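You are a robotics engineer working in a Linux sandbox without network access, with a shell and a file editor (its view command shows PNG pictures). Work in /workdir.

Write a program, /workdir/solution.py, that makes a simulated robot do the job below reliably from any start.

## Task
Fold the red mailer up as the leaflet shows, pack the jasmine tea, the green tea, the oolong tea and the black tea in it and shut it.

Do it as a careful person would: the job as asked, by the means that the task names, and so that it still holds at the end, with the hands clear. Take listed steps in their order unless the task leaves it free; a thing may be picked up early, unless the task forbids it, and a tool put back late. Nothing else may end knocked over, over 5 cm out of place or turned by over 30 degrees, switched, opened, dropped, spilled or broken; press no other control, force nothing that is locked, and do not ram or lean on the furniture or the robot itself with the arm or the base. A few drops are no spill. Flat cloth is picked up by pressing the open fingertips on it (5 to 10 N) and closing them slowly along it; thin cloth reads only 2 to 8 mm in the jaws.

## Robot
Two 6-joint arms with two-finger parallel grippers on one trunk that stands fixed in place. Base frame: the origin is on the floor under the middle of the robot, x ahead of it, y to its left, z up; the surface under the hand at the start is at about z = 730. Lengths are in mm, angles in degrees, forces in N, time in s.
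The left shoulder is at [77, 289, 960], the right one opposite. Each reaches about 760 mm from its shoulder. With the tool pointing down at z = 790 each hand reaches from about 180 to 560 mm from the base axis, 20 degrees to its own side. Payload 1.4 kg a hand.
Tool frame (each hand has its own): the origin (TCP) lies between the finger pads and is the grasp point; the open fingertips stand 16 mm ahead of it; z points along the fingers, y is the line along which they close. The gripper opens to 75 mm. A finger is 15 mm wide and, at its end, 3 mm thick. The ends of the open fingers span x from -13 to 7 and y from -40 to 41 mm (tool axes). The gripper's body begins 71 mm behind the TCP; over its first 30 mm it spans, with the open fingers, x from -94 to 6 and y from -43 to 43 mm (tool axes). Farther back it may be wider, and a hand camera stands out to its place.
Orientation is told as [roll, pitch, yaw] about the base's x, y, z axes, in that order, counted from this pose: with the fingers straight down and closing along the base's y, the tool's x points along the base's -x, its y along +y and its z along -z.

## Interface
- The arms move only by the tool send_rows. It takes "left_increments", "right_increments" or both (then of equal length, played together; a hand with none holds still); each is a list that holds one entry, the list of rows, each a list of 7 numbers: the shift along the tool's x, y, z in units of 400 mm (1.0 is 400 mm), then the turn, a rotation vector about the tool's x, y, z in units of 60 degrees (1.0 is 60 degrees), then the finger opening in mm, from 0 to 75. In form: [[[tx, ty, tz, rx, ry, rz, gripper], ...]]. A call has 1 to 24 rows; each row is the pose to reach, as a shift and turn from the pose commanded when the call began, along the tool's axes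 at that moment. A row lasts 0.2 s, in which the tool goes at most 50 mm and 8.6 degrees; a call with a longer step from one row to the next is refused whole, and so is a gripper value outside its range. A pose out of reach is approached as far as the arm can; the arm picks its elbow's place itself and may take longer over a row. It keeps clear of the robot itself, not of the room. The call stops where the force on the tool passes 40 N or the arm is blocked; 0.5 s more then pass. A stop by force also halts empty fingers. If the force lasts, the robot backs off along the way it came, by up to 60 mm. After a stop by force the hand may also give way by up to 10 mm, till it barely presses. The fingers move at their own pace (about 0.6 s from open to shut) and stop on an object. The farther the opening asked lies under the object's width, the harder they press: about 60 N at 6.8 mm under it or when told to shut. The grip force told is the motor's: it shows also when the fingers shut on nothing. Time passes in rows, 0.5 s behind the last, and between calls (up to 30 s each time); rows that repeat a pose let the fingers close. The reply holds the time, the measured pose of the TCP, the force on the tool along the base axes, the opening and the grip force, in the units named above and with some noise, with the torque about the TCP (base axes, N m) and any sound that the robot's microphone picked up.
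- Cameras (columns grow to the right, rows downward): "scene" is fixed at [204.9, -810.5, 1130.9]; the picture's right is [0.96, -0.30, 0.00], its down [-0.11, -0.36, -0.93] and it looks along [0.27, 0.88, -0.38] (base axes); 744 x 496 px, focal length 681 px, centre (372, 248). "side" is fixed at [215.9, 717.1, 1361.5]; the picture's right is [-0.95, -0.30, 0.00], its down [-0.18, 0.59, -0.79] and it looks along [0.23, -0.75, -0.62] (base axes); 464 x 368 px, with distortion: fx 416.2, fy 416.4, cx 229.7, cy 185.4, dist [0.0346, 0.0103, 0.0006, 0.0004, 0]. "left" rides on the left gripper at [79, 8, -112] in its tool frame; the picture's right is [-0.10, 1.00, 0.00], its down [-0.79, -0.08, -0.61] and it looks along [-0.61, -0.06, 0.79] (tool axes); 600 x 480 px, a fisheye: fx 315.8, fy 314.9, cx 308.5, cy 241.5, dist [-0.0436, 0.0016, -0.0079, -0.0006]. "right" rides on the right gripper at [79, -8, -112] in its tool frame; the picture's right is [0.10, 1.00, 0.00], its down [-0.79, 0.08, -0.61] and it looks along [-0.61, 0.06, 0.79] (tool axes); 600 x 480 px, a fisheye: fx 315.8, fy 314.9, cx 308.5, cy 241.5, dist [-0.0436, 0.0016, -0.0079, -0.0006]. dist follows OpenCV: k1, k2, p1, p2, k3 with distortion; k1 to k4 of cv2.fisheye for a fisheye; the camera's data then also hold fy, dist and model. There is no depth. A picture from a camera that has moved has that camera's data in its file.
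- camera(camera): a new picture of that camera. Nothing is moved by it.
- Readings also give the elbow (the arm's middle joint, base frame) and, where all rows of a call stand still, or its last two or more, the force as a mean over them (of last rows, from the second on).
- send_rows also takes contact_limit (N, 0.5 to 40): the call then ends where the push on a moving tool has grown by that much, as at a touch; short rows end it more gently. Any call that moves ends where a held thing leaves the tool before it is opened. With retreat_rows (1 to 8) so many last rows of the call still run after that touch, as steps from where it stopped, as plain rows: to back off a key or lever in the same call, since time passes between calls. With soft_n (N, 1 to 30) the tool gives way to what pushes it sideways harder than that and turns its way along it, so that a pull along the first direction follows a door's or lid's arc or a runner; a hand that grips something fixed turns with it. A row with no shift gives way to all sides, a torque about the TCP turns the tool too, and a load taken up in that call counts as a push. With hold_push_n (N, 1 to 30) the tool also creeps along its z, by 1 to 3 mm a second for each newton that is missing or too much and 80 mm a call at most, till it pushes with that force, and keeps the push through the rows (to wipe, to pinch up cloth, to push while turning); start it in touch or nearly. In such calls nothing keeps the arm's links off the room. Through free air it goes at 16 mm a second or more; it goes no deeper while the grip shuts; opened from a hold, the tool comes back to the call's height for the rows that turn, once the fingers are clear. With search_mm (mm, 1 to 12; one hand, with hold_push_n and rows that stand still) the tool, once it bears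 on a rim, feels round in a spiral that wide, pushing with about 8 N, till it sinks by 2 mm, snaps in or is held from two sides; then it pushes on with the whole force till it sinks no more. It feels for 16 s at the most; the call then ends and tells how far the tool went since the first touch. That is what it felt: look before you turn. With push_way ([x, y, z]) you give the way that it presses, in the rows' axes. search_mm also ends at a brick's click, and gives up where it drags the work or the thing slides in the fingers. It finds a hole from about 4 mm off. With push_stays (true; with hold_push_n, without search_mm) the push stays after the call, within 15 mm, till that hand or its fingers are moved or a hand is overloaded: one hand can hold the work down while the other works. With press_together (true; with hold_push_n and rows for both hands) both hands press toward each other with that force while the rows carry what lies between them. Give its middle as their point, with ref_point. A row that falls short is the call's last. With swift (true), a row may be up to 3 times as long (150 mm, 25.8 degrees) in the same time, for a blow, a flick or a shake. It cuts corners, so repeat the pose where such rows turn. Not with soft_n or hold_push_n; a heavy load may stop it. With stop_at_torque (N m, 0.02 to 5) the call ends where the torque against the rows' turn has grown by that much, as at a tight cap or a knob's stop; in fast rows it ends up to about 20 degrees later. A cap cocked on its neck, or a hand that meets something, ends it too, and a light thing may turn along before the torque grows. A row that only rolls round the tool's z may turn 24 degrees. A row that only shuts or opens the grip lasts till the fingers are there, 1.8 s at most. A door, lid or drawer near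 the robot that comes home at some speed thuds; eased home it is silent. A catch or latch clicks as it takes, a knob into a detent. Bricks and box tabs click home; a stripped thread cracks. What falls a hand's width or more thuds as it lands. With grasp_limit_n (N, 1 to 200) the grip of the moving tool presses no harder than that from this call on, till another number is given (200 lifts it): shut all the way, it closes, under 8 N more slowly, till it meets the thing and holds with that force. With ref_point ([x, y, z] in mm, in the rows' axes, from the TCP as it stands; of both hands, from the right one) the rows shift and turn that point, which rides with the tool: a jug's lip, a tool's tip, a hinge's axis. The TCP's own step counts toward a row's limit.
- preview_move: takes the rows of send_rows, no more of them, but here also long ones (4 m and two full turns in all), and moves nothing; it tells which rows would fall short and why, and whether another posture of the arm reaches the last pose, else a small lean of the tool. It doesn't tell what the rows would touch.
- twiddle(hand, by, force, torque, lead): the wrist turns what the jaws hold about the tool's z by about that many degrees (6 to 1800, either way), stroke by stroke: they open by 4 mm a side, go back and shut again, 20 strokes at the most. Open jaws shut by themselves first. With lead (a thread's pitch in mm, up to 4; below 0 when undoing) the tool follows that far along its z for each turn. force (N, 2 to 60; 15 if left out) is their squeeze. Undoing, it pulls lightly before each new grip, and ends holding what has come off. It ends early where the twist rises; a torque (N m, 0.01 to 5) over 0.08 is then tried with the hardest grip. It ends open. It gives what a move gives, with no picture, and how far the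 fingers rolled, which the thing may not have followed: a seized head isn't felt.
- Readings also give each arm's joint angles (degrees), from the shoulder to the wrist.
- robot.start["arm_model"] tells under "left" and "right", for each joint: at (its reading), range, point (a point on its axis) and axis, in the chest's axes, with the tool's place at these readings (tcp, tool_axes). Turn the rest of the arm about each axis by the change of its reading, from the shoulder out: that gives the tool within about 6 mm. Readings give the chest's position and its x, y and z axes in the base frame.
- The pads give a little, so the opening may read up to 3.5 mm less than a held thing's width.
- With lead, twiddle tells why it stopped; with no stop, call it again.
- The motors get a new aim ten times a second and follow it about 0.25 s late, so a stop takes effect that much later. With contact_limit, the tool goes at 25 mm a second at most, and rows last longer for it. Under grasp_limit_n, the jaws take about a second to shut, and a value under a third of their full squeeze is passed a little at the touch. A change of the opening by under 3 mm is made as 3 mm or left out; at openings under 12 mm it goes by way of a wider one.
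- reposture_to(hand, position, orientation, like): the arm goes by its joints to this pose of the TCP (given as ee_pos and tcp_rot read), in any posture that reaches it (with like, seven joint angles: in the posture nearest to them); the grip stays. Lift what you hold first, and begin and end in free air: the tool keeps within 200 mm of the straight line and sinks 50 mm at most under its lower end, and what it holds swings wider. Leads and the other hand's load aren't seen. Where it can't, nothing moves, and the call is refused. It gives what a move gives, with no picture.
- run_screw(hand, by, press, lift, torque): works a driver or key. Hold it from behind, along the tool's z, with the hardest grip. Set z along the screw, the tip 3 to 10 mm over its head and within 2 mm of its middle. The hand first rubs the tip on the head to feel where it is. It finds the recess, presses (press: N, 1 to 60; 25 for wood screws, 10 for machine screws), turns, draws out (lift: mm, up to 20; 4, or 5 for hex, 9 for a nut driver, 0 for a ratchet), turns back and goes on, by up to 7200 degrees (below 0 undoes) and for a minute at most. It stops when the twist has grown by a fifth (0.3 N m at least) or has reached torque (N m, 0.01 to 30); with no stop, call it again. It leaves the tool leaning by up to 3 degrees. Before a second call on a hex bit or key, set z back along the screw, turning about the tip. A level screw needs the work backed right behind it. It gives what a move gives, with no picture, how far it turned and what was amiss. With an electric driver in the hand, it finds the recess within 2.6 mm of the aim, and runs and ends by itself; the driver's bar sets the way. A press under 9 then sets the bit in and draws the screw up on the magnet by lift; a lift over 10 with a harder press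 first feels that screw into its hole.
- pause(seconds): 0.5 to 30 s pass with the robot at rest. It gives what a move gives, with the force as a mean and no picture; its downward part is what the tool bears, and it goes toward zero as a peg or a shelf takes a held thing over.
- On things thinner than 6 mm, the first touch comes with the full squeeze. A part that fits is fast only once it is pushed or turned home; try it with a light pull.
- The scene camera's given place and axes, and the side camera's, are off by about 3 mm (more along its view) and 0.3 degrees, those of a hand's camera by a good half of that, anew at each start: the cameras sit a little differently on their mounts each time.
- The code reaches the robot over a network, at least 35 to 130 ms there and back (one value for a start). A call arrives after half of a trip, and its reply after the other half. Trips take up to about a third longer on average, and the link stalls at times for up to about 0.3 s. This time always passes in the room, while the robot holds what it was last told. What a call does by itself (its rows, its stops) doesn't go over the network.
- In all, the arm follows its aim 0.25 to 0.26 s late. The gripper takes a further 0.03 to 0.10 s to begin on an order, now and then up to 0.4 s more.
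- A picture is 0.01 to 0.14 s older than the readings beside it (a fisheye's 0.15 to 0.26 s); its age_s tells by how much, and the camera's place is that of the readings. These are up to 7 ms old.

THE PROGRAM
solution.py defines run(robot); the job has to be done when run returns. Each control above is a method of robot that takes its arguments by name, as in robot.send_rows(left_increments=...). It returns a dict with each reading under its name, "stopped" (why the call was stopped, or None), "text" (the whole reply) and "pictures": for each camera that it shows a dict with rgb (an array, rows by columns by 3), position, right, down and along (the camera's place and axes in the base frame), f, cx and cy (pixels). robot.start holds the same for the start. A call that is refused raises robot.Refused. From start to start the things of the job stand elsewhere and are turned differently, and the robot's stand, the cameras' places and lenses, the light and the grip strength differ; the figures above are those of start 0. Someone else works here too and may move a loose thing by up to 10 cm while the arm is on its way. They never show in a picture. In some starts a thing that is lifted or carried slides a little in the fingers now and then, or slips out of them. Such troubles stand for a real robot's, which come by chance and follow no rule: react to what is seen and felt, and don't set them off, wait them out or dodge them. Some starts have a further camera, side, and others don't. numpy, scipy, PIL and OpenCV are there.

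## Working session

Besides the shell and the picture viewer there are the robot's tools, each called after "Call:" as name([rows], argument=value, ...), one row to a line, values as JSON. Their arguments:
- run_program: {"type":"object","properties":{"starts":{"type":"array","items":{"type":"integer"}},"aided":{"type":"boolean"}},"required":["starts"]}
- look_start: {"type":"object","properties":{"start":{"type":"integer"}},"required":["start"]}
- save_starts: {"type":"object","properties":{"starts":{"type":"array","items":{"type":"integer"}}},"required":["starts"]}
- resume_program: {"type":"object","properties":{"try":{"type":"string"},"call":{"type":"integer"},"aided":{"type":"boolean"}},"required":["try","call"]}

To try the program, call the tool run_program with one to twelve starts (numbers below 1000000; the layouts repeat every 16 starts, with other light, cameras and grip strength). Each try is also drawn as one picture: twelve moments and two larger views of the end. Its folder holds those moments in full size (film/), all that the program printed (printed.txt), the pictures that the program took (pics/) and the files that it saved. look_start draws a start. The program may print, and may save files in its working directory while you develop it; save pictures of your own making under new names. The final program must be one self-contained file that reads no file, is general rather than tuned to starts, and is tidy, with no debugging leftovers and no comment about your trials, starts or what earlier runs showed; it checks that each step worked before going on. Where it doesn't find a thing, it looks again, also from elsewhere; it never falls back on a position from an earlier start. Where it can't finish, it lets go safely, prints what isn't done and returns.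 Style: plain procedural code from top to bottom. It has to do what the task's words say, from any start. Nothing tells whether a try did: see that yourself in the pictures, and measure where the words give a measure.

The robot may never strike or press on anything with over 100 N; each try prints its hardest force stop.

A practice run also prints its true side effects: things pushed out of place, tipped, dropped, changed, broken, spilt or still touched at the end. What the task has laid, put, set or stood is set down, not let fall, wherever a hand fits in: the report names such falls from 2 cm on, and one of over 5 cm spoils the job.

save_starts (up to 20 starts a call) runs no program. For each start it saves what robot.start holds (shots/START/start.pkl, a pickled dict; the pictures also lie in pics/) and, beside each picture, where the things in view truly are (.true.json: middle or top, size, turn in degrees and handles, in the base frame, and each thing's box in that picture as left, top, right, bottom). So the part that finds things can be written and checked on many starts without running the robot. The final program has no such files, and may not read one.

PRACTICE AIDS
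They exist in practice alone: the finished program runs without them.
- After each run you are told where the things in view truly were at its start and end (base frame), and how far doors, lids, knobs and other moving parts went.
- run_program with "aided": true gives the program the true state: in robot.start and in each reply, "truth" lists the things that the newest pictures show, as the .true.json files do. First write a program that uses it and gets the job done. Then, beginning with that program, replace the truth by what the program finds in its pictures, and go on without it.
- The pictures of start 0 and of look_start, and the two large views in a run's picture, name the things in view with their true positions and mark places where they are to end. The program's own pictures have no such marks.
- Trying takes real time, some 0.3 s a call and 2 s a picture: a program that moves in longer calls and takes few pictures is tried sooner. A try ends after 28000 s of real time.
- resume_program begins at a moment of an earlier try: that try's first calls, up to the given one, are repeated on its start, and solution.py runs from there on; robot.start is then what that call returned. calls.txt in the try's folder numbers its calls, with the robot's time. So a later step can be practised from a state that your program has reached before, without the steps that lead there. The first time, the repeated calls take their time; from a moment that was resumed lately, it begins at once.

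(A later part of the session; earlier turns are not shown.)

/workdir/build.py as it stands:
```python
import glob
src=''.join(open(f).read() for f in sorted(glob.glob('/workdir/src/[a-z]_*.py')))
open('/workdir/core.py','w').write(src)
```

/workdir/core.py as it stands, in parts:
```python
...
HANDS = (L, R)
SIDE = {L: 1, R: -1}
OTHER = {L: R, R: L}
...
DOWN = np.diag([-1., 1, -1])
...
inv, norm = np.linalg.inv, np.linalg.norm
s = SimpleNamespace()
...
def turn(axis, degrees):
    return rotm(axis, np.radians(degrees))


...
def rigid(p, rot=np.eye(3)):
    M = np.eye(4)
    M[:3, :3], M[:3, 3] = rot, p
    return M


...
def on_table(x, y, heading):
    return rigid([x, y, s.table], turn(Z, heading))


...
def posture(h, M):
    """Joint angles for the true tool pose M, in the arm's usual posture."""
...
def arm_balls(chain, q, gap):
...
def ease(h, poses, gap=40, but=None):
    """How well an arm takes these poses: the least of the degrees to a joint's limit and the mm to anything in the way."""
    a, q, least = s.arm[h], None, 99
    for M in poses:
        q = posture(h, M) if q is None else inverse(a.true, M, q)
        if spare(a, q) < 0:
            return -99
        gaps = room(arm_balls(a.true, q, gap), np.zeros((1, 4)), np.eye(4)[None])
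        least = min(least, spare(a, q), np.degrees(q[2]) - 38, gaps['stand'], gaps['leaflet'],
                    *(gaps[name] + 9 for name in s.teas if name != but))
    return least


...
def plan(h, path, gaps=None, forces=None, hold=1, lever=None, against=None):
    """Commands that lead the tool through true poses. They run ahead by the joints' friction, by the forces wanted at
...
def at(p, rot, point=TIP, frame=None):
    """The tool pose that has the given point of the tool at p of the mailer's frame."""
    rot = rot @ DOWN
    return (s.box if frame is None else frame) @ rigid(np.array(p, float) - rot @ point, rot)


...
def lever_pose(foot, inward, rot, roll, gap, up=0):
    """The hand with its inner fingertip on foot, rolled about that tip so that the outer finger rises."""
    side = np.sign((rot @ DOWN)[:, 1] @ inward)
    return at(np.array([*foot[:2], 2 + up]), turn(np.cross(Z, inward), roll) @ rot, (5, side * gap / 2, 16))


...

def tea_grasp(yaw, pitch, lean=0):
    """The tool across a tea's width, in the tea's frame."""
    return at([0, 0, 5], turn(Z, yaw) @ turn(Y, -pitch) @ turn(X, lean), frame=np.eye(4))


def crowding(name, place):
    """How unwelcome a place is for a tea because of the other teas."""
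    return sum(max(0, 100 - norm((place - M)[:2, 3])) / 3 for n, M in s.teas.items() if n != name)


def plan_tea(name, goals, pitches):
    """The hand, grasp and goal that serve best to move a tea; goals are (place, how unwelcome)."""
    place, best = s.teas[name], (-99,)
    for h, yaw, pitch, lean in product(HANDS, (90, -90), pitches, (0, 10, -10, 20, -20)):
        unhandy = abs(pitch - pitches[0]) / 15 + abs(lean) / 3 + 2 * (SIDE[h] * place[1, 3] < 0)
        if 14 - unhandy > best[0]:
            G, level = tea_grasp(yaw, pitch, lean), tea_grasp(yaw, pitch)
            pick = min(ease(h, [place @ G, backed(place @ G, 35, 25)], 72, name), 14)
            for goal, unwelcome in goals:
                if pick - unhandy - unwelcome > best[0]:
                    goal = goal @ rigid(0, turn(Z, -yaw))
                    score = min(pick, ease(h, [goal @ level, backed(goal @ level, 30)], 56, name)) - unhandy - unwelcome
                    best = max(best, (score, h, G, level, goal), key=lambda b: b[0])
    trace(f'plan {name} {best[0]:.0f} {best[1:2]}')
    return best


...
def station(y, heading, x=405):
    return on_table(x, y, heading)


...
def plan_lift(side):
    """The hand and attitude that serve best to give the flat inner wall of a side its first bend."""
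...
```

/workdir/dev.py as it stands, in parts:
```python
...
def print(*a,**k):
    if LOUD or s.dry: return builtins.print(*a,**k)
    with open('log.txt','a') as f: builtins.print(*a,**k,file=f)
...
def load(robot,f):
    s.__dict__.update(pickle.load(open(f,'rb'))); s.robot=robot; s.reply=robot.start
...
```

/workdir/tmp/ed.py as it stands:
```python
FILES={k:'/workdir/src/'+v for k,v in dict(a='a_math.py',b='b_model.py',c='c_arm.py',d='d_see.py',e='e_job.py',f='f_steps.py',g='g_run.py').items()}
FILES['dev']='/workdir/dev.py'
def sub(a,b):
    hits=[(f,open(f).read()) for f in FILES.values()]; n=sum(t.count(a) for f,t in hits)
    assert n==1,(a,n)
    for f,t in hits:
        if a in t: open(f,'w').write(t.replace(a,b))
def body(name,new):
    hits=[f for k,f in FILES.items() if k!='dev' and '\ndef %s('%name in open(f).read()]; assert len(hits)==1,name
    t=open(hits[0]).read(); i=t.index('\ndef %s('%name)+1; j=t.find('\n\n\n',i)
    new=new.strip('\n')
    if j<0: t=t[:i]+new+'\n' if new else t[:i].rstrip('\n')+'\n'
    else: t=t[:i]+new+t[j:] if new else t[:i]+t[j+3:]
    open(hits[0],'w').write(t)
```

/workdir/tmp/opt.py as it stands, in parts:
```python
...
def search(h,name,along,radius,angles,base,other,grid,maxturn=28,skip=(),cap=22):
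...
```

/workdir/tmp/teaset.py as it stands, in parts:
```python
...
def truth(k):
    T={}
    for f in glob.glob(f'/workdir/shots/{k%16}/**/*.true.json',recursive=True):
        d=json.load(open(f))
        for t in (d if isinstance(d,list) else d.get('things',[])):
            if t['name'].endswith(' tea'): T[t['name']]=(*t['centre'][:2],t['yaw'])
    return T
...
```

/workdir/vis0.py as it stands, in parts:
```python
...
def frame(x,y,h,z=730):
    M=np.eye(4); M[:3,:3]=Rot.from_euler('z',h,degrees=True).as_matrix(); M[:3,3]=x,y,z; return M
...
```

```bash
cd /workdir/tmp; cat > e1.py <<'EOF'
from ed import *
body('tea_grasp','''
def tea_grasp(yaw, pitch, lean, height):
    """The tool across a tea's width, in the tea's frame."""
    return at([0, 0, height], turn(Z, yaw) @ turn(Y, -pitch) @ turn(X, lean), frame=np.eye(4))
''')
sub("product(HANDS, (90, -90), pitches, (0, 10, -10, 20, -20))","product(HANDS, (90, -90), pitches, (0, 6, -6, 12, -12))")
sub("G, level = tea_grasp(yaw, pitch, lean), tea_grasp(yaw, pitch)","G, level = (tea_grasp(yaw, pitch, k, 5 + .4 * abs(lean)) for k in (lean, 0))")
EOF
python e1.py; cd ..; python build.py; cd tmp; cat > t6.py <<'EOF'
from teaset import *
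s.__dict__.update(pickle.load(open('/workdir/runs/113_start15/c519.pkl','rb'))); s.dry=True
s.box=on_table(405,0,0); s.far=650
for k in range(16):
    T=truth(k); s.teas={n:on_table(*v) for n,v in T.items()}; print(k,end=' ')
    for n in T:
        slots=[(s.box @ rigid([1, g * 31, 2]), 0) for g in (1,-1)]
        a=plan_tea(n,slots,[36])
        print(n[:3],np.int32(T[n]),'%.0f'%a[0],end=' ')
        if a[0]<6:
            spots = [on_table(x, np.sign(s.teas[n][1, 3]) * y, 0) for x in (380, 440, 500) for y in (200, 260)]
            b=plan_tea(n,[(spot, crowding(n, spot)) for spot in spots],(15,0,30,42)); print('-> %.0f'%b[0],end='')
            if len(b)>1: G=b[2]; print(b[1][0],np.round(G[:3,2],2),end='')
        print(end=' | ')
    print()
EOF
python t6.py
```

```text
0 jas [ 325  313 -120] 4 -> 14l [ 0.   0.3 -1. ] | gre [ 300 -216  145] 12  | ool [523 220 164] 14  | bla [ 454 -304   18] 14  | 
1 jas [ 250  349 -163] 2 -> 14l [ 0.   0.3 -1. ] | gre [ 354 -274  140] 14  | ool [ 361  295 -147] 14  | bla [ 464 -277 -173] 14  | 
2 jas [581 240 -18] 12  | gre [ 445 -438  117] 14  | ool [480 175 -55] 14  | bla [ 657 -346   92] -8 -> -10r [ 0.  -0.7 -0.7] | 
3 jas [573 353 -98] 14  | gre [ 296 -237   -1] 14  | ool [ 545  238 -115] 14  | bla [ 443 -276  -45] 14  | 
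4 jas [511 282 -83] 14  | gre [ 366 -350  116] 14  | ool [469 139 -40] 14  | bla [ 499 -331   33] 14  | 
5 jas [356 379  64] 13  | gre [ 425 -173   81] 14  | ool [625 275 138] 2 -> 1l [-0.2 -0.7 -0.7] | bla [ 582 -200 -122] 14  | 
6 jas [469 258 -90] 14  | gre [ 577 -320 -141] 14  | ool [625 261 128] 7  | bla [ 279 -320 -158] 14  | 
7 jas [379 385  -9] 14  | gre [ 518 -226  -66] 14  | ool [485 439  48] 14  | bla [ 648 -211  121] -12 -> -13r [-0.2 -0.7 -0.7] | 
8 jas [497 277 107] 14  | gre [ 315 -230   30] 14  | ool [270 315 -53] -22 -> 13l [ 0.  0. -1.] | bla [ 414 -290 -119] 14  | 
9 jas [514 211 100] 14  | gre [ 384 -367  -18] 14  | ool [ 308  197 -148] 14  | bla [ 532 -325  164] 14  | 
10 jas [498 382 -92] 14  | gre [ 570 -277  -25] 14  | ool [ 486  298 -105] 14  | bla [ 475 -250  130] 14  | 
11 jas [445  68 155] 14  | gre [ 374 -422  -23] 11  | ool [433 241 141] 14  | bla [ 242 -378  160] 2 -> 13r [ 0.  0. -1.] | 
12 jas [410 177 101] 14  | gre [ 447 -388  134] 14  | ool [ 583  250 -154] 14  | bla [ 623 -278 -139] 4 -> 2r [-0.2  0.7 -0.7] | 
13 jas [649 160 169] -99 -> -99 | gre [ 516 -367  104] 14  | ool [ 552  320 -130] 14  | bla [ 412 -253   44] 14  | 
14 jas [309 151   2] 14  | gre [ 289 -415  135] 1 -> 14r [ 0.  -0.3 -1. ] | ool [525 167 132] 14  | bla [ 527 -395    7] 14  | 
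15 jas [367 148  84] 10  | gre [ 434 -366 -111] 14  | ool [268 123 -10] 14  | bla [ 623 -372   25] -3 -> -4r [ 0.2 -0.5 -0.8] | 
```

```bash
cd /workdir/tmp; cat > e1.py <<'EOF'
from ed import *
sub("""    a, q, least = s.arm[h], None, 99
    for M in poses:""","""    a, q, least = s.arm[h], None, 99
    beyond = max(0, s.teas[but][0, 3] + 60 - s.far) if but else 0
    for M in poses:""")
sub("gaps['stand'], gaps['leaflet'],\n","gaps['stand'], gaps['leaflet'] + beyond,\n")
EOF
python e1.py; cd ..; python build.py; cd tmp; sed -i 's/s.far=650/s.far=640/' t6.py; python t6.py | grep -e '->' | cut -c1-230; grep -E "jasmine" ../runs/113_start13/log.txt | head -5 | cut -c1-80;  grep -E "black" ../runs/112_start2/log.txt | head -5 | cut -c1-80
```

```text
0 jas [ 325  313 -120] 4 -> 14l [ 0.   0.3 -1. ] | gre [ 300 -216  145] 12  | ool [523 220 164] 14  | bla [ 454 -304   18] 14  | 
1 jas [ 250  349 -163] 2 -> 14l [ 0.   0.3 -1. ] | gre [ 354 -274  140] 14  | ool [ 361  295 -147] 14  | bla [ 464 -277 -173] 14  | 
8 jas [497 277 107] 14  | gre [ 315 -230   30] 14  | ool [270 315 -53] -22 -> 13l [ 0.  0. -1.] | bla [ 414 -290 -119] 14  | 
11 jas [445  68 155] 14  | gre [ 374 -422  -23] 11  | ool [433 241 141] 14  | bla [ 242 -378  160] 2 -> 13r [ 0.  0. -1.] | 
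13 jas [649 160 169] -99 -> -99 | gre [ 516 -367  104] 14  | ool [ 552  320 -130] 14  | bla [ 412 -253   44] 14  | 
14 jas [309 151   2] 14  | gre [ 289 -415  135] 1 -> 14r [ 0.  -0.3 -1. ] | ool [525 167 132] 14  | bla [ 527 -395    7] 14  | 
jasmine tea [649. 163.] 169 0.85 T 429 10 -22  
plan jasmine tea 6 ('left',) T 429 10 -22  
close jasmine tea [650. 169.] 171 0.82 6 T 429 10 -22  
close jasmine tea [635.3 241.7] 75 0.81 12 T 429 10 -22  
## pack jasmine tea call 538 t 776.9 real 1272
black tea [ 653. -346.] 93 0.66 T 425 -145 22  
## pack black tea call 746 t 1158.3 real 1505
plan black tea 12 ('right',) T 406 1 1  front=91 lfe=90 rt=92 li=89 lo=90 lt=90 
plan black tea 12 ('right',) T 406 1 1  front=91 lfe=90 rt=92 li=89 lo=90 lt=90 
close black tea [ 656. -349.] 90 0.71 4 T 406 1 1  ro=90 lfe=90 li=89 lo=90 lt=9
```

```bash
cd /workdir; grep -h "short by" runs/1[01]*/log.txt runs/*/printed.txt 2>/dev/null | cut -c1-220 | sort | uniq | head -20; cat > tmp/t7.py <<'EOF'
import sys; sys.path.insert(0,'/workdir')
from dev import *
import glob,re
for d in sorted(glob.glob('/workdir/runs/113_*')):
    log=open(d+'/log.txt').read()
    c=int(re.search(r'## curl_sides call (\d+)',log)[1])
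    s.__dict__.update(pickle.load(open(d+f'/c{c}.pkl','rb'))); s.dry=True
    side=OTHER[s.first]; g=SIDE[side]
    s.box=station(36,6,s.work_x+5)
    sc,h,rot=plan_lift(side); a=s.arm[h]
    sd=np.sign((rot @ DOWN)[:, 1] @ (-g*Y))
    M=lever_pose((0,g*151),-g*Y,rot,-1.8,72)
    a.aim_q=a.q=posture(h,M)
    r=plan(h,[M],72,[-Z * 10.3 / max(norm(rot[:2, 2]), .515)],lever=(2,sd*28,16))[-1]
    b=arm_balls(a.read,r.told,72); k=np.argmin(b[:,0]-b[:,3])
    print(d[-7:],side,h,s.work_x,(rot@DOWN)[:,2],np.degrees(r.told),b[k],k,len(b))
EOF
python tmp/t7.py
```

```text
    if r['stopped'] or 'short by' in r['text']: raise RuntimeError('stopped')
  ! 11 right hand out of reach, approached as far as the arm can: row 5 (row 5: the arm would meet the other arm; short by 16.0 mm and 7.0 degrees)
  ! 118 left hand out of reach, approached as far as the arm can: row 2 (row 2: the arm would meet the robot's body; short by 16.0 mm and 3.0 degrees)
  ! 145 left hand out of reach, approached as far as the arm can: row 2 (row 2: the arm would meet the robot's body; short by 31.0 mm and 6.0 degrees)
  ! 170 left hand out of reach, approached as far as the arm can: row 2 (row 2: the arm would meet the robot's body; short by 30.0 mm and 6.0 degrees)
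  ! 194 left hand out of reach, approached as far as the arm can: row 2 (row 2: the arm would meet the robot's body; short by 30.0 mm and 6.0 degrees)
  ! 38 right hand out of reach, approached as far as the arm can: row 1 (row 1: the arm would meet the other arm; short by 23.0 mm and 2.0 degrees)
  ! 404 right hand out of reach, approached as far as the arm can: row 1 (row 1: the arm would meet the other arm; short by 32.0 mm and 6.0 degrees)
  ! 79 right hand out of reach, approached as far as the arm can: row 3 (row 3: the arm would meet the other arm; short by 13.0 mm and 2.0 degrees)
right hand out of reach, approached as far as the arm can: row 1 (row 1: joint 4 at its end (1 is at the shoulder); short by 6.0 mm and 1.0 degrees)
right hand out of reach, approached as far as the arm can: row 5 (row 5: joint 4 at its end (1 is at the shoulder); short by 11.0 mm and 0.0 degrees)
_start0 right right 372.0 [ 0.4  0.  -0.9] [ 25.2  34.5 130.6   5.7  95.9  16.5] [ 213.5 -227.9 1177.6   42. ] 74 75
_start1 right right 355 [ 0.4  0.  -0.9] [ 27.6  31.4 135.3   0.9  97.8  16.2] [ 199.5 -227.1 1185.5   42. ] 74 75
start10 right right 372.0 [ 0.4  0.  -0.9] [ 23.6  37.1 126.7  12.8  97.3  14.4] [ 224.3 -228.3 1170.5   42. ] 74 75
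start11 left left 360.00358750476494 [ 0.4  0.  -0.9] [ 16.3  24.1 147.3  -2.4  97.4  21.2] [ 182.8  264.  1200.9   42. ] 74 75
start12 right right 372.0 [ 0.4  0.  -0.9] [ 26.1  34.5 130.9   1.5  99.6  17.2] [ 212.  -225.4 1177.6   42. ] 74 75
start13 right right 372.0 [ 0.4  0.  -0.9] [ 23.2  38.4 124.5  15.2  97.5  16.5] [ 229.  -227.7 1167.1   42. ] 74 75
start14 right right 355 [ 0.4  0.  -0.9] [ 27.2  33.  133.5   4.   99.7  19.7] [ 205.6 -225.  1181.4   42. ] 74 75
start15 right right 355 [ 0.4  0.  -0.9] [ 26.5  31.5 134.7   2.3  98.5  17.1] [ 201.3 -229.7 1185.1   42. ] 74 75
_start3 right right 372.0 [ 0.4  0.  -0.9] [ 25.5  35.6 129.    6.5  98.6  15.9] [ 216.8 -225.2 1174.7   42. ] 74 75
_start5 right right 372.0 [ 0.4  0.  -0.9] [ 24.   36.9 127.7  12.2  98.6  18.1] [ 223.1 -227.3 1171.1   42. ] 74 75
_start7 right right 372.0 [ 0.4  0.  -0.9] [ 24.1  35.9 128.1   9.5  97.   13.6] [ 219.5 -228.7 1173.9   42. ] 74 75
_start8 right right 355 [ 0.4  0.  -0.9] [ 27.   32.6 133.8   6.3  99.3  18.7] [ 204.4 -226.5 1182.5   42. ] 74 75
```

```bash
cd /workdir; sed -i 's/    b=arm_balls(a.read,r.told,72); k=.*/    b=arm_balls(a.read,r.told,72); st=np.hypot(np.maximum(b[:,0]-170,0),np.maximum(b[:,2]-850,0))-b[:,3]; k=np.argmin(st)/; s/b\[k\],k,len(b))/b[k],k,st[k].round(),room(arm_balls(a.true,a.q,72),b,folded({}))["stand"].round(), np.degrees(a.true.zero-a.read.zero))/' tmp/t7.py; python tmp/t7.py; sed -n 40,60p runs/113_start11/log.txt | cut -c1-150
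```

```text
_start0 right right 372.0 [ 0.4  0.  -0.9] [ 25.2  34.5 130.6   5.7  95.9  16.5] [ 216.5 -191.4  814.2   22. ] 60 25.0 76.0 [-0.1 -1.   0.5 -1.1 -1.6 -0.7]
_start1 right right 355 [ 0.4  0.  -0.9] [ 27.6  31.4 135.3   0.9  97.8  16.2] [ 204.2 -191.5  812.3   22. ] 60 12.0 59.0 [ 0.3  0.1 -0.2 -4.  -0.2 -2.9]
start10 right right 372.0 [ 0.4  0.  -0.9] [ 23.6  37.1 126.7  12.8  97.3  14.4] [ 221.8 -201.2  820.8   22. ] 60 30.0 76.0 [-0.8 -0.2  0.7  4.3 -0.8 -1.7]
start11 left left 360.00358750476494 [ 0.4  0.  -0.9] [ 16.3  24.1 147.3  -2.4  97.4  21.2] [173.  224.9 821.2  22. ] 60 -19.0 24.0 [-0.4 -0.3  0.4 -1.8 -1.9  1. ]
start12 right right 372.0 [ 0.4  0.  -0.9] [ 26.1  34.5 130.9   1.5  99.6  17.2] [ 224.7 -185.9  805.1   22. ] 60 33.0 76.0 [ 0.8 -0.4  0.8 -5.1  1.4  0.3]
start13 right right 372.0 [ 0.4  0.  -0.9] [ 23.2  38.4 124.5  15.2  97.5  16.5] [ 226.4 -195.8  821.9   22. ] 60 34.0 76.0 [-0.1 -0.8  1.6  5.3  0.2  1.1]
start14 right right 355 [ 0.4  0.  -0.9] [ 27.2  33.  133.5   4.   99.7  19.7] [ 204.4 -186.1  812.    22. ] 60 12.0 59.0 [ 0.6 -0.4  0.1 -1.   1.8  1.3]
start15 right right 355 [ 0.4  0.  -0.9] [ 26.5  31.5 134.7   2.3  98.5  17.1] [ 206.8 -192.7  813.9   22. ] 60 15.0 59.0 [-0.2 -0.4  0.1 -2.9 -0.3 -1.1]
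_start3 right right 372.0 [ 0.4  0.  -0.9] [ 25.5  35.6 129.    6.5  98.6  15.9] [ 222.3 -191.6  811.8   22. ] 60 30.0 76.0 [ 0.6 -0.6  0.1 -0.2  1.2 -0.9]
_start5 right right 372.0 [ 0.4  0.  -0.9] [ 24.   36.9 127.7  12.2  98.6  18.1] [ 216.7 -194.3  818.5   22. ] 60 25.0 76.0 [-0.3  0.2 -0.   4.1  0.8  2. ]
_start7 right right 372.0 [ 0.4  0.  -0.9] [ 24.1  35.9 128.1   9.5  97.   13.6] [ 223.3 -200.3  818.    22. ] 60 31.0 76.0 [-0.6  0.1  0.3  1.4 -1.1 -2.8]
_start8 right right 355 [ 0.4  0.  -0.9] [ 27.   32.6 133.8   6.3  99.3  18.7] [ 199.4 -191.6  817.6   22. ] 60 7.0 59.0 [ 0.5 -0.4  0.9  0.7  0.7  0.8]
TROUBLE the move ended early: out of reach [('curl_sides', 1896), ('curl_side', 1505), ('wrench', 1045), ('go', 505), ('follow', 495), ('play', 485), 
  sv 138 off [-8.  2.] 0.0 moved 1 0 q 0.99 3s front 0/0 back 0/-0 lid -0/0? tuck 0/0? lfe -0/0 lbe -0/0 lo 0/-0 li 0/0 lw -0/0 rfe -0/0 rbe -0/0 ro -
lift left left 14 T 370 35 6  ri=58
  sv 142 off [-9.  2.] -0.0 moved 1 0 q 0.98 1s 
  ! 145 left hand out of reach, approached as far as the arm can: row 2 (row 2: the arm would meet the robot's body; short by 31.0 mm and 6.0 degrees)
TROUBLE the move ended early: out of reach [('curl_sides', 1896), ('curl_side', 1505), ('wrench', 1045), ('go', 505), ('follow', 495), ('play', 485), 
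  sv 163 off [-7.  2.] 0.1 moved 1 0 q 0.98 3s front 0/0 back 0/-0 lid -0/0? tuck 0/0? lfe -0/0 lbe -0/0 lo -0/0 li 1/0 lw -0/0 rfe 0/0 rbe -0/0 ro -0
lift left left 14 T 370 34 6  ri=58
  sv 167 off [-8.  2.] 0.0 moved 1 0 q 0.98 1s 
  ! 170 left hand out of reach, approached as far as the arm can: row 2 (row 2: the arm would meet the robot's body; short by 30.0 mm and 6.0 degrees)
TROUBLE the move ended early: out of reach [('curl_sides', 1896), ('curl_side', 1505), ('wrench', 1045), ('go', 505), ('follow', 495), ('play', 485), 
  sv 187 off [-7.  3.] 0.1 moved 1 0 q 0.98 3s front 0/0 back 0/-0 lid -0/0? tuck 0/0? lfe -0/0 lbe -0/0 lo -0/0 li 1/0 lw -0/0 rfe -0/0 rbe -0/0 ro -
lift left left 14 T 370 33 6  ri=58
  sv 191 off [-8.  2.] 0.1 moved 1 0 q 0.97 1s 
  ! 194 left hand out of reach, approached as far as the arm can: row 2 (row 2: the arm would meet the robot's body; short by 30.0 mm and 6.0 degrees)
END T 370 32 6  ri=58
real 344 clock 289.6 calls 201
```

```bash
cd /workdir/runs; for d in 113_start5 113_start10 113_start13 113_start15 112_start2 112_start4; do echo == $d; grep -E "^(bore|flat)|click|## (right_wall|pack jas)|^END|^swung l.*lt=" $d/log.txt | sed -E 's/(lfe|rfe|lbe|rbe|front|back|lw|rw)[=~][-0-9]+ ?//g' | cut -c1-150; done
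```

```text
== 113_start5
swung l [ -0.4 163.9  19.6] g 1.9 33.5 F [-4.7, 0.8, 1.1]  T 422 77 -33 1 lo=2 lt=2 li=76
swung l [ -2.7 134.6  18.7] g 1.9 28.7 F [-2.0, 4.5, 1.7]  T 369 28 5  lo=4 lt=6 li=122
swung l [ -5.4 165.   22. ] g 1.9 28.5 F [4.2, -1.9, -2.8]  T 363 43 5 1 lt=2 li=77 
swung l [-14.   89.4  93.5] g 1.9 33.5 F [-4.5, 5.7, 0.8]  T 401 25 -14 1 lo=79 lt=-2 li=30 ro=1 ri=58 
swung l [-11.5 132.6  76. ] g 1.9 33.9 F [5.9, -2.6, -0.5]  T 402 25 -15 1 lo=44 lt=-1 li=53 ri=58 
bore l [-36.1  79.4  60.3] g 23.6 0.3 F [-0.5, 0.8, 5.3]  T 405 22 -18  lo=89 lt=82 li=80 ri=58 
flat l [-43.   85.1  63.3] g 7.7 8.8 F [-0.2, 0.7, 0.4]  T 402 20 -16  lo=90 lt=70 li=111 ri=58 
  ! 518 heard: click, click
bore l [-47.1  84.4  52.6] g 7.8 9.6 F [-7.3, 4.8, 30.9]  T 402 20 -16  lo=90 lt=91 li=90 ri=58 
## right_wall call 525 t 748.5 real 1152
swung l [-1.2 91.6 33. ] g 7.5 38.3 F [-2.3, 4.5, 4.3]  T 399 -25 13  lo=90 lt=89 li=91 
bore r [-41.3 -84.7  53.3] g 23.6 0.8 F [-9.0, 0.0, 32.3]  T 403 -24 15  lt=88 li=92 ro=89 rt=87 ri=80 
flat r [-42.7 -85.4  62.3] g 7.1 28.8 F [0.7, 0.3, -0.1]  T 398 -20 14  lt=88 li=92 ro=90 rt=69 ri=111 
bore r [-46.3 -86.   56. ] g 7.3 29.6 F [-7.0, -5.6, 32.5]  T 398 -20 14  lt=88 li=92 ro=90 rt=76 ri=104 
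  ! 601 heard: click, click
bore r [-46.5 -83.8  52.8] g 23.6 1.0 F [-7.9, -0.5, 30.6]  T 397 -20 14 3 lt=88 li=92 ro=90 rt=96 ri=84 
flat r [-44.8 -86.4  60.2] g 7.3 38.7 F [0.1, 0.6, 0.1]  T 397 -22 15  lo=90 li=92 ro=90 rt=94 ri=86 
bore r [-45.  -86.4  60. ] g 7.3 39.3 F [-1.9, -0.7, 6.7]  T 397 -21 15  lo=90 li=92 ro=90 rt=94 ri=86 
## pack jasmine tea call 614 t 875.5 real 1391
END T 400 -3 -6  lo=90 lt=88 li=92 ro=90 rt=90 ri=89 lid=91 tuck=89
== 113_start10
swung l [ -0.  153.8  30. ] g 1.9 35.1 F [-0.1, 1.1, -1.6]  T 423 -22 -15  li=68 lt=9
swung l [  2.8 156.5  30.8] g 1.9 34.4 F [5.2, -1.0, -0.6]  T 373 33 6 1 li=70 lt=9
swung l [ -0.9 131.3  23.9] g 1.9 35.0 F [-2.1, 4.8, 3.2]  T 369 33 5  li=123 lt=9 lo=2 
swung l [-15.   89.8  92.6] g 1.9 35.9 F [-3.7, 6.6, 0.6]  T 403 23 -14 1 li=30 lt=-1 lo=80 ri=58 
bore l [-41.5  83.7  51.8] g 24.6 0.5 F [-7.6, 0.7, 31.5]  T 407 20 -18  li=79 lt=88 lo=89 ri=58 
flat l [-43.1  85.2  62.9] g 8.0 8.3 F [0.4, 0.1, -0.5]  T 405 19 -17  li=110 lt=70 lo=90 ri=58 
  ! 409 heard: click, click
bore l [-47.4  85.6  53.5] g 8.0 9.2 F [-9.1, 4.1, 31.4]  T 405 19 -17  li=92 lt=89 lo=90 ri=58 
## right_wall call 416 t 587.5 real 926
swung l [-3.3 88.  32. ] g 7.4 40.3 F [-2.6, 4.4, 2.0]  T 396 -30 13  li=92 lt=89 lo=90 
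bore r [-41.2 -83.8  52.9] g 24.0 0.1 F [-8.6, 0.0, 31.8]  T 400 -28 14  li=92 ro=89 rt=87 ri=80 
flat r [-44.3 -86.5  61.8] g 7.4 24.0 F [2.4, 1.6, 0.5]  T 394 -27 13  li=92 ro=90 rt=71 ri=110 
bore r [-48.5 -87.4  55.4] g 7.4 25.2 F [-5.9, -4.4, 31.6]  T 393 -27 14  li=92 ro=90 rt=82 ri=98 
  ! 490 heard: click, click
## pack jasmine tea call 495 t 700.2 real 1139
END T 398 -4 -7  li=92 lt=87 lo=90 ro=90 rt=79 ri=100 lid=91 tuck=89
== 113_start13
swung l [ -1.5 156.6  26.5] g 1.8 36.9 F [7.4, -1.9, -0.8]  T 428 5 -25  lt=4 li=75
swung l [  1.3 160.5  26.5] g 1.8 36.8 F [6.0, -1.5, -0.2]  T 402 23 -10  lt=3 li=76
swung l [ -1.6 161.2  27.5] g 1.8 36.2 F [4.3, -0.4, -0.6]  T 369 40 5  lt=3 li=76
swung l [ -1.  133.6  23.5] g 1.8 36.7 F [-2.4, 5.7, 2.3]  T 371 35 5  lo=4 lt=9 li=122
swung l [-13.5  89.3  93.8] g 1.8 36.4 F [-3.3, 6.5, -0.1]  T 406 26 -14 1 ri=59 lo=80 lt=-1 li=29
bore l [-35.7  80.   59.5] g 24.2 0.5 F [-2.1, 1.7, 7.5]  T 410 22 -18  ri=59 lo=89 lt=91 li=74 
flat l [-42.3  85.3  63.7] g 7.3 20.0 F [0.8, -1.2, 0.1]  T 407 20 -16  ri=59 lo=90 lt=71 li=109 
  ! 454 heard: click, click
bore l [-42.3  83.8  61. ] g 7.5 20.8 F [-3.6, 2.0, 9.8]  T 407 20 -16  ri=59 lo=90 lt=83 li=97 
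## right_wall call 460 t 663.3 real 1047
swung l [-2.6 91.7 32. ] g 7.5 31.2 F [-3.4, 5.0, 2.1]  T 404 -22 12  lo=90 lt=82 li=98 
bore r [-40.4 -84.8  55. ] g 23.9 0.5 F [-5.1, -0.8, 26.9]  T 405 -25 14  ri=78 rt=88 ro=89 lt=81 li=99
flat r [-45.2 -85.1  61.1] g 7.3 18.5 F [1.1, 1.3, 1.2]  T 400 -21 13  ri=111 rt=69 ro=90 lt=80 li=99
  ! 531 heard: click, click
bore r [-49.2 -86.7  54.9] g 7.5 19.5 F [-8.0, -4.7, 31.2]  T 399 -21 13  ri=96 rt=85 ro=90 lt=80 li=99
## pack jasmine tea call 538 t 776.9 real 1272
END T 402 -7 -1  ri=97 rt=82 ro=90 lo=90 lt=80 li=99 
== 113_start15
swung l [  1.3 152.9  28.7] g 1.9 33.8 F [-7.0, 4.7, 2.4]  T 344 -152 -28  lo=2 lt=10 li=66
swung l [  1.5 159.6  27.5] g 1.9 33.6 F [5.6, -2.6, -1.1]  T 357 -54 -11  lt=8 li=70
swung l [ -1.6 156.2  27.9] g 1.9 34.0 F [3.9, -2.9, -1.3]  T 356 34 3  lt=8 li=69
swung l [ -2.1 133.2  23.1] g 1.9 33.8 F [-4.2, 4.7, 3.0]  T 360 35 5 1 lo=2 lt=9 li=124
swung l [-17.7 158.6  57.2] g 1.9 34.0 F [0.8, 0.7, -5.3]  T 413 35 -10 2 ri=58 lo=14 ro=2 lt=1 li=59 
swung l [-19.4 137.2  80.2] g 1.9 33.9 F [-0.8, 2.4, -3.3]  T 412 34 -10 2 ri=58 lo=36 ro=2 lt=1 li=51 
swung l [-14.2  90.2  94.9] g 1.9 33.9 F [-4.3, 5.6, 1.1]  T 415 34 -11 1 ri=58 lo=79 lt=-1 li=31 
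bore l [-42.4  83.   51.1] g 24.6 1.6 F [-6.9, 0.5, 31.4]  T 419 31 -14  ri=58 lo=89 lt=88 li=79 
flat l [-43.7  85.4  62.8] g 7.7 7.8 F [1.0, 0.2, -0.3]  T 417 30 -13  ri=58 lo=90 lt=70 li=110 
  ! 432 heard: click, click
bore l [-48.5  85.9  52.4] g 8.0 8.5 F [-7.0, 5.1, 31.7]  T 417 30 -13  ri=58 lo=90 lt=91 li=90 
## right_wall call 438 t 621.2 real 981
swung l [-0.9 89.9 32.4] g 7.4 38.2 F [-3.0, 4.7, 3.1]  T 411 -23 13  lo=90 lt=90 li=90 
bore r [-39.8 -83.1  58.8] g 24.3 0.9 F [-2.7, -1.8, 7.7]  T 410 -25 16  ri=77 rt=86 ro=89 li=91 
flat r [-43.7 -85.6  62.5] g 7.4 17.4 F [-0.7, -0.2, -0.5]  T 406 -18 14  ri=110 rt=70 ro=90 li=91 
  ! 513 heard: click, click
bore r [-43.6 -84.1  60. ] g 7.7 18.4 F [-3.5, -1.3, 10.2]  T 406 -18 14  ri=96 rt=84 ro=90 li=91 
## pack jasmine tea call 519 t 736.7 real 1196
END T 442 74 -5  rt=82 lo=90 lt=88 li=91 lid=2 
== 112_start2
swung l [  3.9 136.5  42.6] g 1.7 52.6 F [-2.2, 3.4, 3.9]  T 434 -178 18  li=63 lt=9
swung l [ 15.1 137.9  43.8] g 1.7 52.0 F [4.5, -5.1, 3.0]  T 396 9 7 2 li=66 lt=5 
swung l [  9.5 131.7  32.3] g 1.7 52.4 F [-1.7, 4.1, 3.4]  T 385 49 8  li=130 lt=5
swung l [-13.3  89.2  94. ] g 1.7 51.8 F [-4.8, 6.7, 0.8]  T 409 35 -11 1 li=28 ri=57 lo=82 lt=-2 
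swung l [-11.5 132.5  77.3] g 1.7 51.9 F [5.1, -4.4, -0.5]  T 410 35 -11  li=50 ri=57 lo=46 lt=-1 
bore l [-39.5  83.5  51.5] g 23.8 0.0 F [-9.9, -2.3, 31.6]  T 415 32 -15  li=88 ri=57 lo=89 lt=77 
bore l [-38.9  83.4  52.1] g 16.6 7.9 F [-9.5, 3.5, 32.9]  T 415 32 -15  li=91 ri=57 lo=90 lt=79 
flat l [-41.2  86.4  63.2] g 7.2 38.5 F [2.1, -0.8, 0.7]  T 411 31 -13  li=110 ri=57 lo=90 lt=70 
bore l [-45.7  87.4  54.3] g 7.2 38.6 F [-10.4, 6.3, 30.7]  T 411 31 -13  li=110 ri=57 lo=90 lt=70 
bore l [-46.   85.   53.4] g 24.7 1.0 F [-8.2, 0.7, 30.3]  T 412 32 -13  li=107 ri=57 lo=90 lt=72 
bore l [-46.   85.7  53. ] g 7.7 26.8 F [-9.2, 6.2, 33.7]  T 412 32 -13  li=103 ri=57 lo=90 lt=77 
flat l [-40.8  86.4  63.5] g 7.4 26.6 F [-2.2, 0.9, -0.9]  T 411 31 -12  li=103 ri=57 lo=90 lt=78 
bore l [-45.2  87.8  53.3] g 7.4 26.0 F [-10.9, 4.9, 32.3]  T 411 31 -12  li=101 ri=57 lo=90 lt=79 
  ! 528 heard: click, click
bore l [-44.6  85.1  51.4] g 24.0 0.9 F [-8.5, -0.1, 31.3]  T 412 32 -13  li=85 ri=57 lo=90 lt=96 
bore l [-44.8  86.2  51.6] g 8.4 7.4 F [-8.0, 4.2, 30.7]  T 412 32 -13  li=86 ri=57 lo=90 lt=94 
flat l [-42.7  86.5  62.7] g 7.9 5.2 F [0.5, -0.1, -1.3]  T 410 31 -11  li=86 ri=57 lo=90 lt=94 
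bore l [-47.6  88.   52.8] g 7.9 5.6 F [-7.4, 3.5, 31.6]  T 410 31 -11  li=86 ri=57 lo=90 lt=94 
## right_wall call 543 t 829.6 real 1095
swung l [ 0.2 91.1 33.5] g 7.4 40.8 F [-2.6, 5.3, 4.4]  T 407 -21 13  li=88 lo=90 lt=93 
bore r [-43.7 -88.7  51.3] g 24.0 3.0 F [-6.0, 0.6, 31.3]  T 409 -23 15 7 ro=89 rt=80 li=88 ri=90 
swung l [-1.6 88.4 33.1] g 7.4 40.1 F [-3.7, 5.2, 3.3]  T 407 -24 13  li=89 lo=90 lt=92 
bore r [-45.7 -83.8  52.3] g 24.2 0.1 F [-10.0, 0.7, 30.5]  T 407 -25 14  ro=89 rt=82 li=89 ri=87 
bore r [-46.5 -85.   52.7] g 18.2 5.5 F [-9.0, -3.1, 32.4]  T 407 -25 14  ro=89 rt=82 li=89 ri=86 
flat r [-41.2 -85.8  63.8] g 7.2 34.9 F [-1.4, 0.5, -1.3]  T 407 -21 14  ro=90 rt=70 li=89 ri=110 
bore r [-45.8 -85.4  54.8] g 7.2 35.1 F [-6.8, -4.2, 30.7]  T 407 -21 14  ro=90 rt=70 li=89 ri=110 
  ! 672 heard: click, click
bore r [-45.7 -92.6  49.9] g 25.9 7.0 F [-6.6, -2.4, 31.2]  T 408 -26 14 16 ro=90 rt=97 li=89 ri=84 
bore r [-46.  -92.6  49.8] g 25.7 6.7 F [-8.1, -5.3, 31.4]  T 408 -26 14 16 ro=90 rt=97 li=89 ri=84 
flat r [-41.5 -88.3  63.2] g 7.4 32.1 F [0.7, 0.1, -1.1]  T 408 -24 13  ro=90 rt=94 li=89 ri=86 
bore r [-45.4 -88.6  52.3] g 7.4 32.7 F [-7.8, -4.5, 31.9]  T 408 -24 13  ro=90 rt=94 li=89 ri=86 
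## pack jasmine tea call 687 t 1053.0 real 1417
END T 403 1 -6  ro=90 rt=90 li=89 ri=89 lo=90 lt=90 lid=91 tuck=89 
== 112_start4
swung l [ -1.1 153.2  29.1] g 1.9 34.8 F [-3.5, 1.7, 1.9]  T 296 -64 -10  li=70 lt=8
swung l [ -1.  154.4  29.8] g 1.9 35.4 F [5.1, -2.4, -1.8]  T 344 31 5  li=69 lt=9
swung l [ -0.5 132.4  24.2] g 1.9 34.5 F [-3.8, 4.2, 2.2]  T 345 34 5  li=124 lt=8 lo=2
swung l [-14.   88.9  94.1] g 1.9 34.4 F [-4.7, 5.3, 1.5]  T 399 25 -15 1 li=28 lt=-2 lo=81 ri=58 
bore l [-40.2  84.8  52.8] g 24.0 0.2 F [-8.9, -1.4, 31.4]  T 404 23 -19  li=88 lt=76 lo=89 ri=58 
bore l [-39.2  84.7  53.8] g 17.0 4.5 F [-7.5, 3.7, 31.6]  T 404 23 -19  li=93 lt=78 lo=90 ri=58 
flat l [-43.9  86.8  63. ] g 7.4 31.3 F [1.2, -0.9, -0.7]  T 401 22 -17  li=111 lt=70 lo=90 ri=58 
bore l [-48.5  88.2  56.4] g 7.4 30.9 F [-6.1, 2.4, 31.0]  T 401 22 -17  li=109 lt=71 lo=90 ri=58 
bore l [-46.9  85.1  54.9] g 24.0 0.2 F [-8.3, -0.6, 30.4]  T 402 22 -18  li=107 lt=72 lo=90 ri=58 
bore l [-47.2  87.6  55. ] g 11.2 7.3 F [-9.0, 4.0, 30.7]  T 402 22 -18  li=108 lt=71 lo=90 ri=58 
flat l [-42.4  86.2  64.1] g 7.7 8.0 F [-2.8, 1.0, -0.1]  T 401 22 -17  li=111 lt=69 lo=90 ri=58 
  ! 419 heard: click, click
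bore l [-47.   87.6  54.1] g 8.0 9.5 F [-7.5, 2.9, 31.5]  T 401 22 -17  li=91 lt=89 lo=90 ri=58 
## right_wall call 426 t 624.9 real 892
swung l [-1.3 89.6 31.6] g 7.4 34.6 F [-3.2, 5.3, 2.4]  T 398 -25 13  li=91 lt=89 lo=90 
bore r [-42.1 -86.6  52.6] g 24.0 0.2 F [-8.5, 1.1, 31.4]  T 400 -27 14 2 lt=88 lo=90 rt=83 ro=89 ri=85 
bore r [-41.1 -85.6  53.3] g 17.9 5.3 F [-9.2, -3.1, 31.5]  T 400 -27 15  lt=88 lo=90 rt=83 ro=89 ri=85 
flat r [-43.1 -86.5  62.4] g 7.7 9.7 F [1.7, 0.2, -0.5]  T 395 -23 13  lt=88 lo=90 rt=70 ro=90 ri=110 
  ! 501 heard: click, click
bore r [-47.6 -88.3  53.9] g 7.7 10.1 F [-8.1, -3.9, 33.3]  T 395 -23 13  lt=88 lo=90 rt=91 ro=90 ri=90 
## pack jasmine tea call 508 t 745.2 real 1098
END T 397 0 -8  li=92 lt=88 lo=90 rt=87 ro=90 ri=93 lid=91 tuck=89
```

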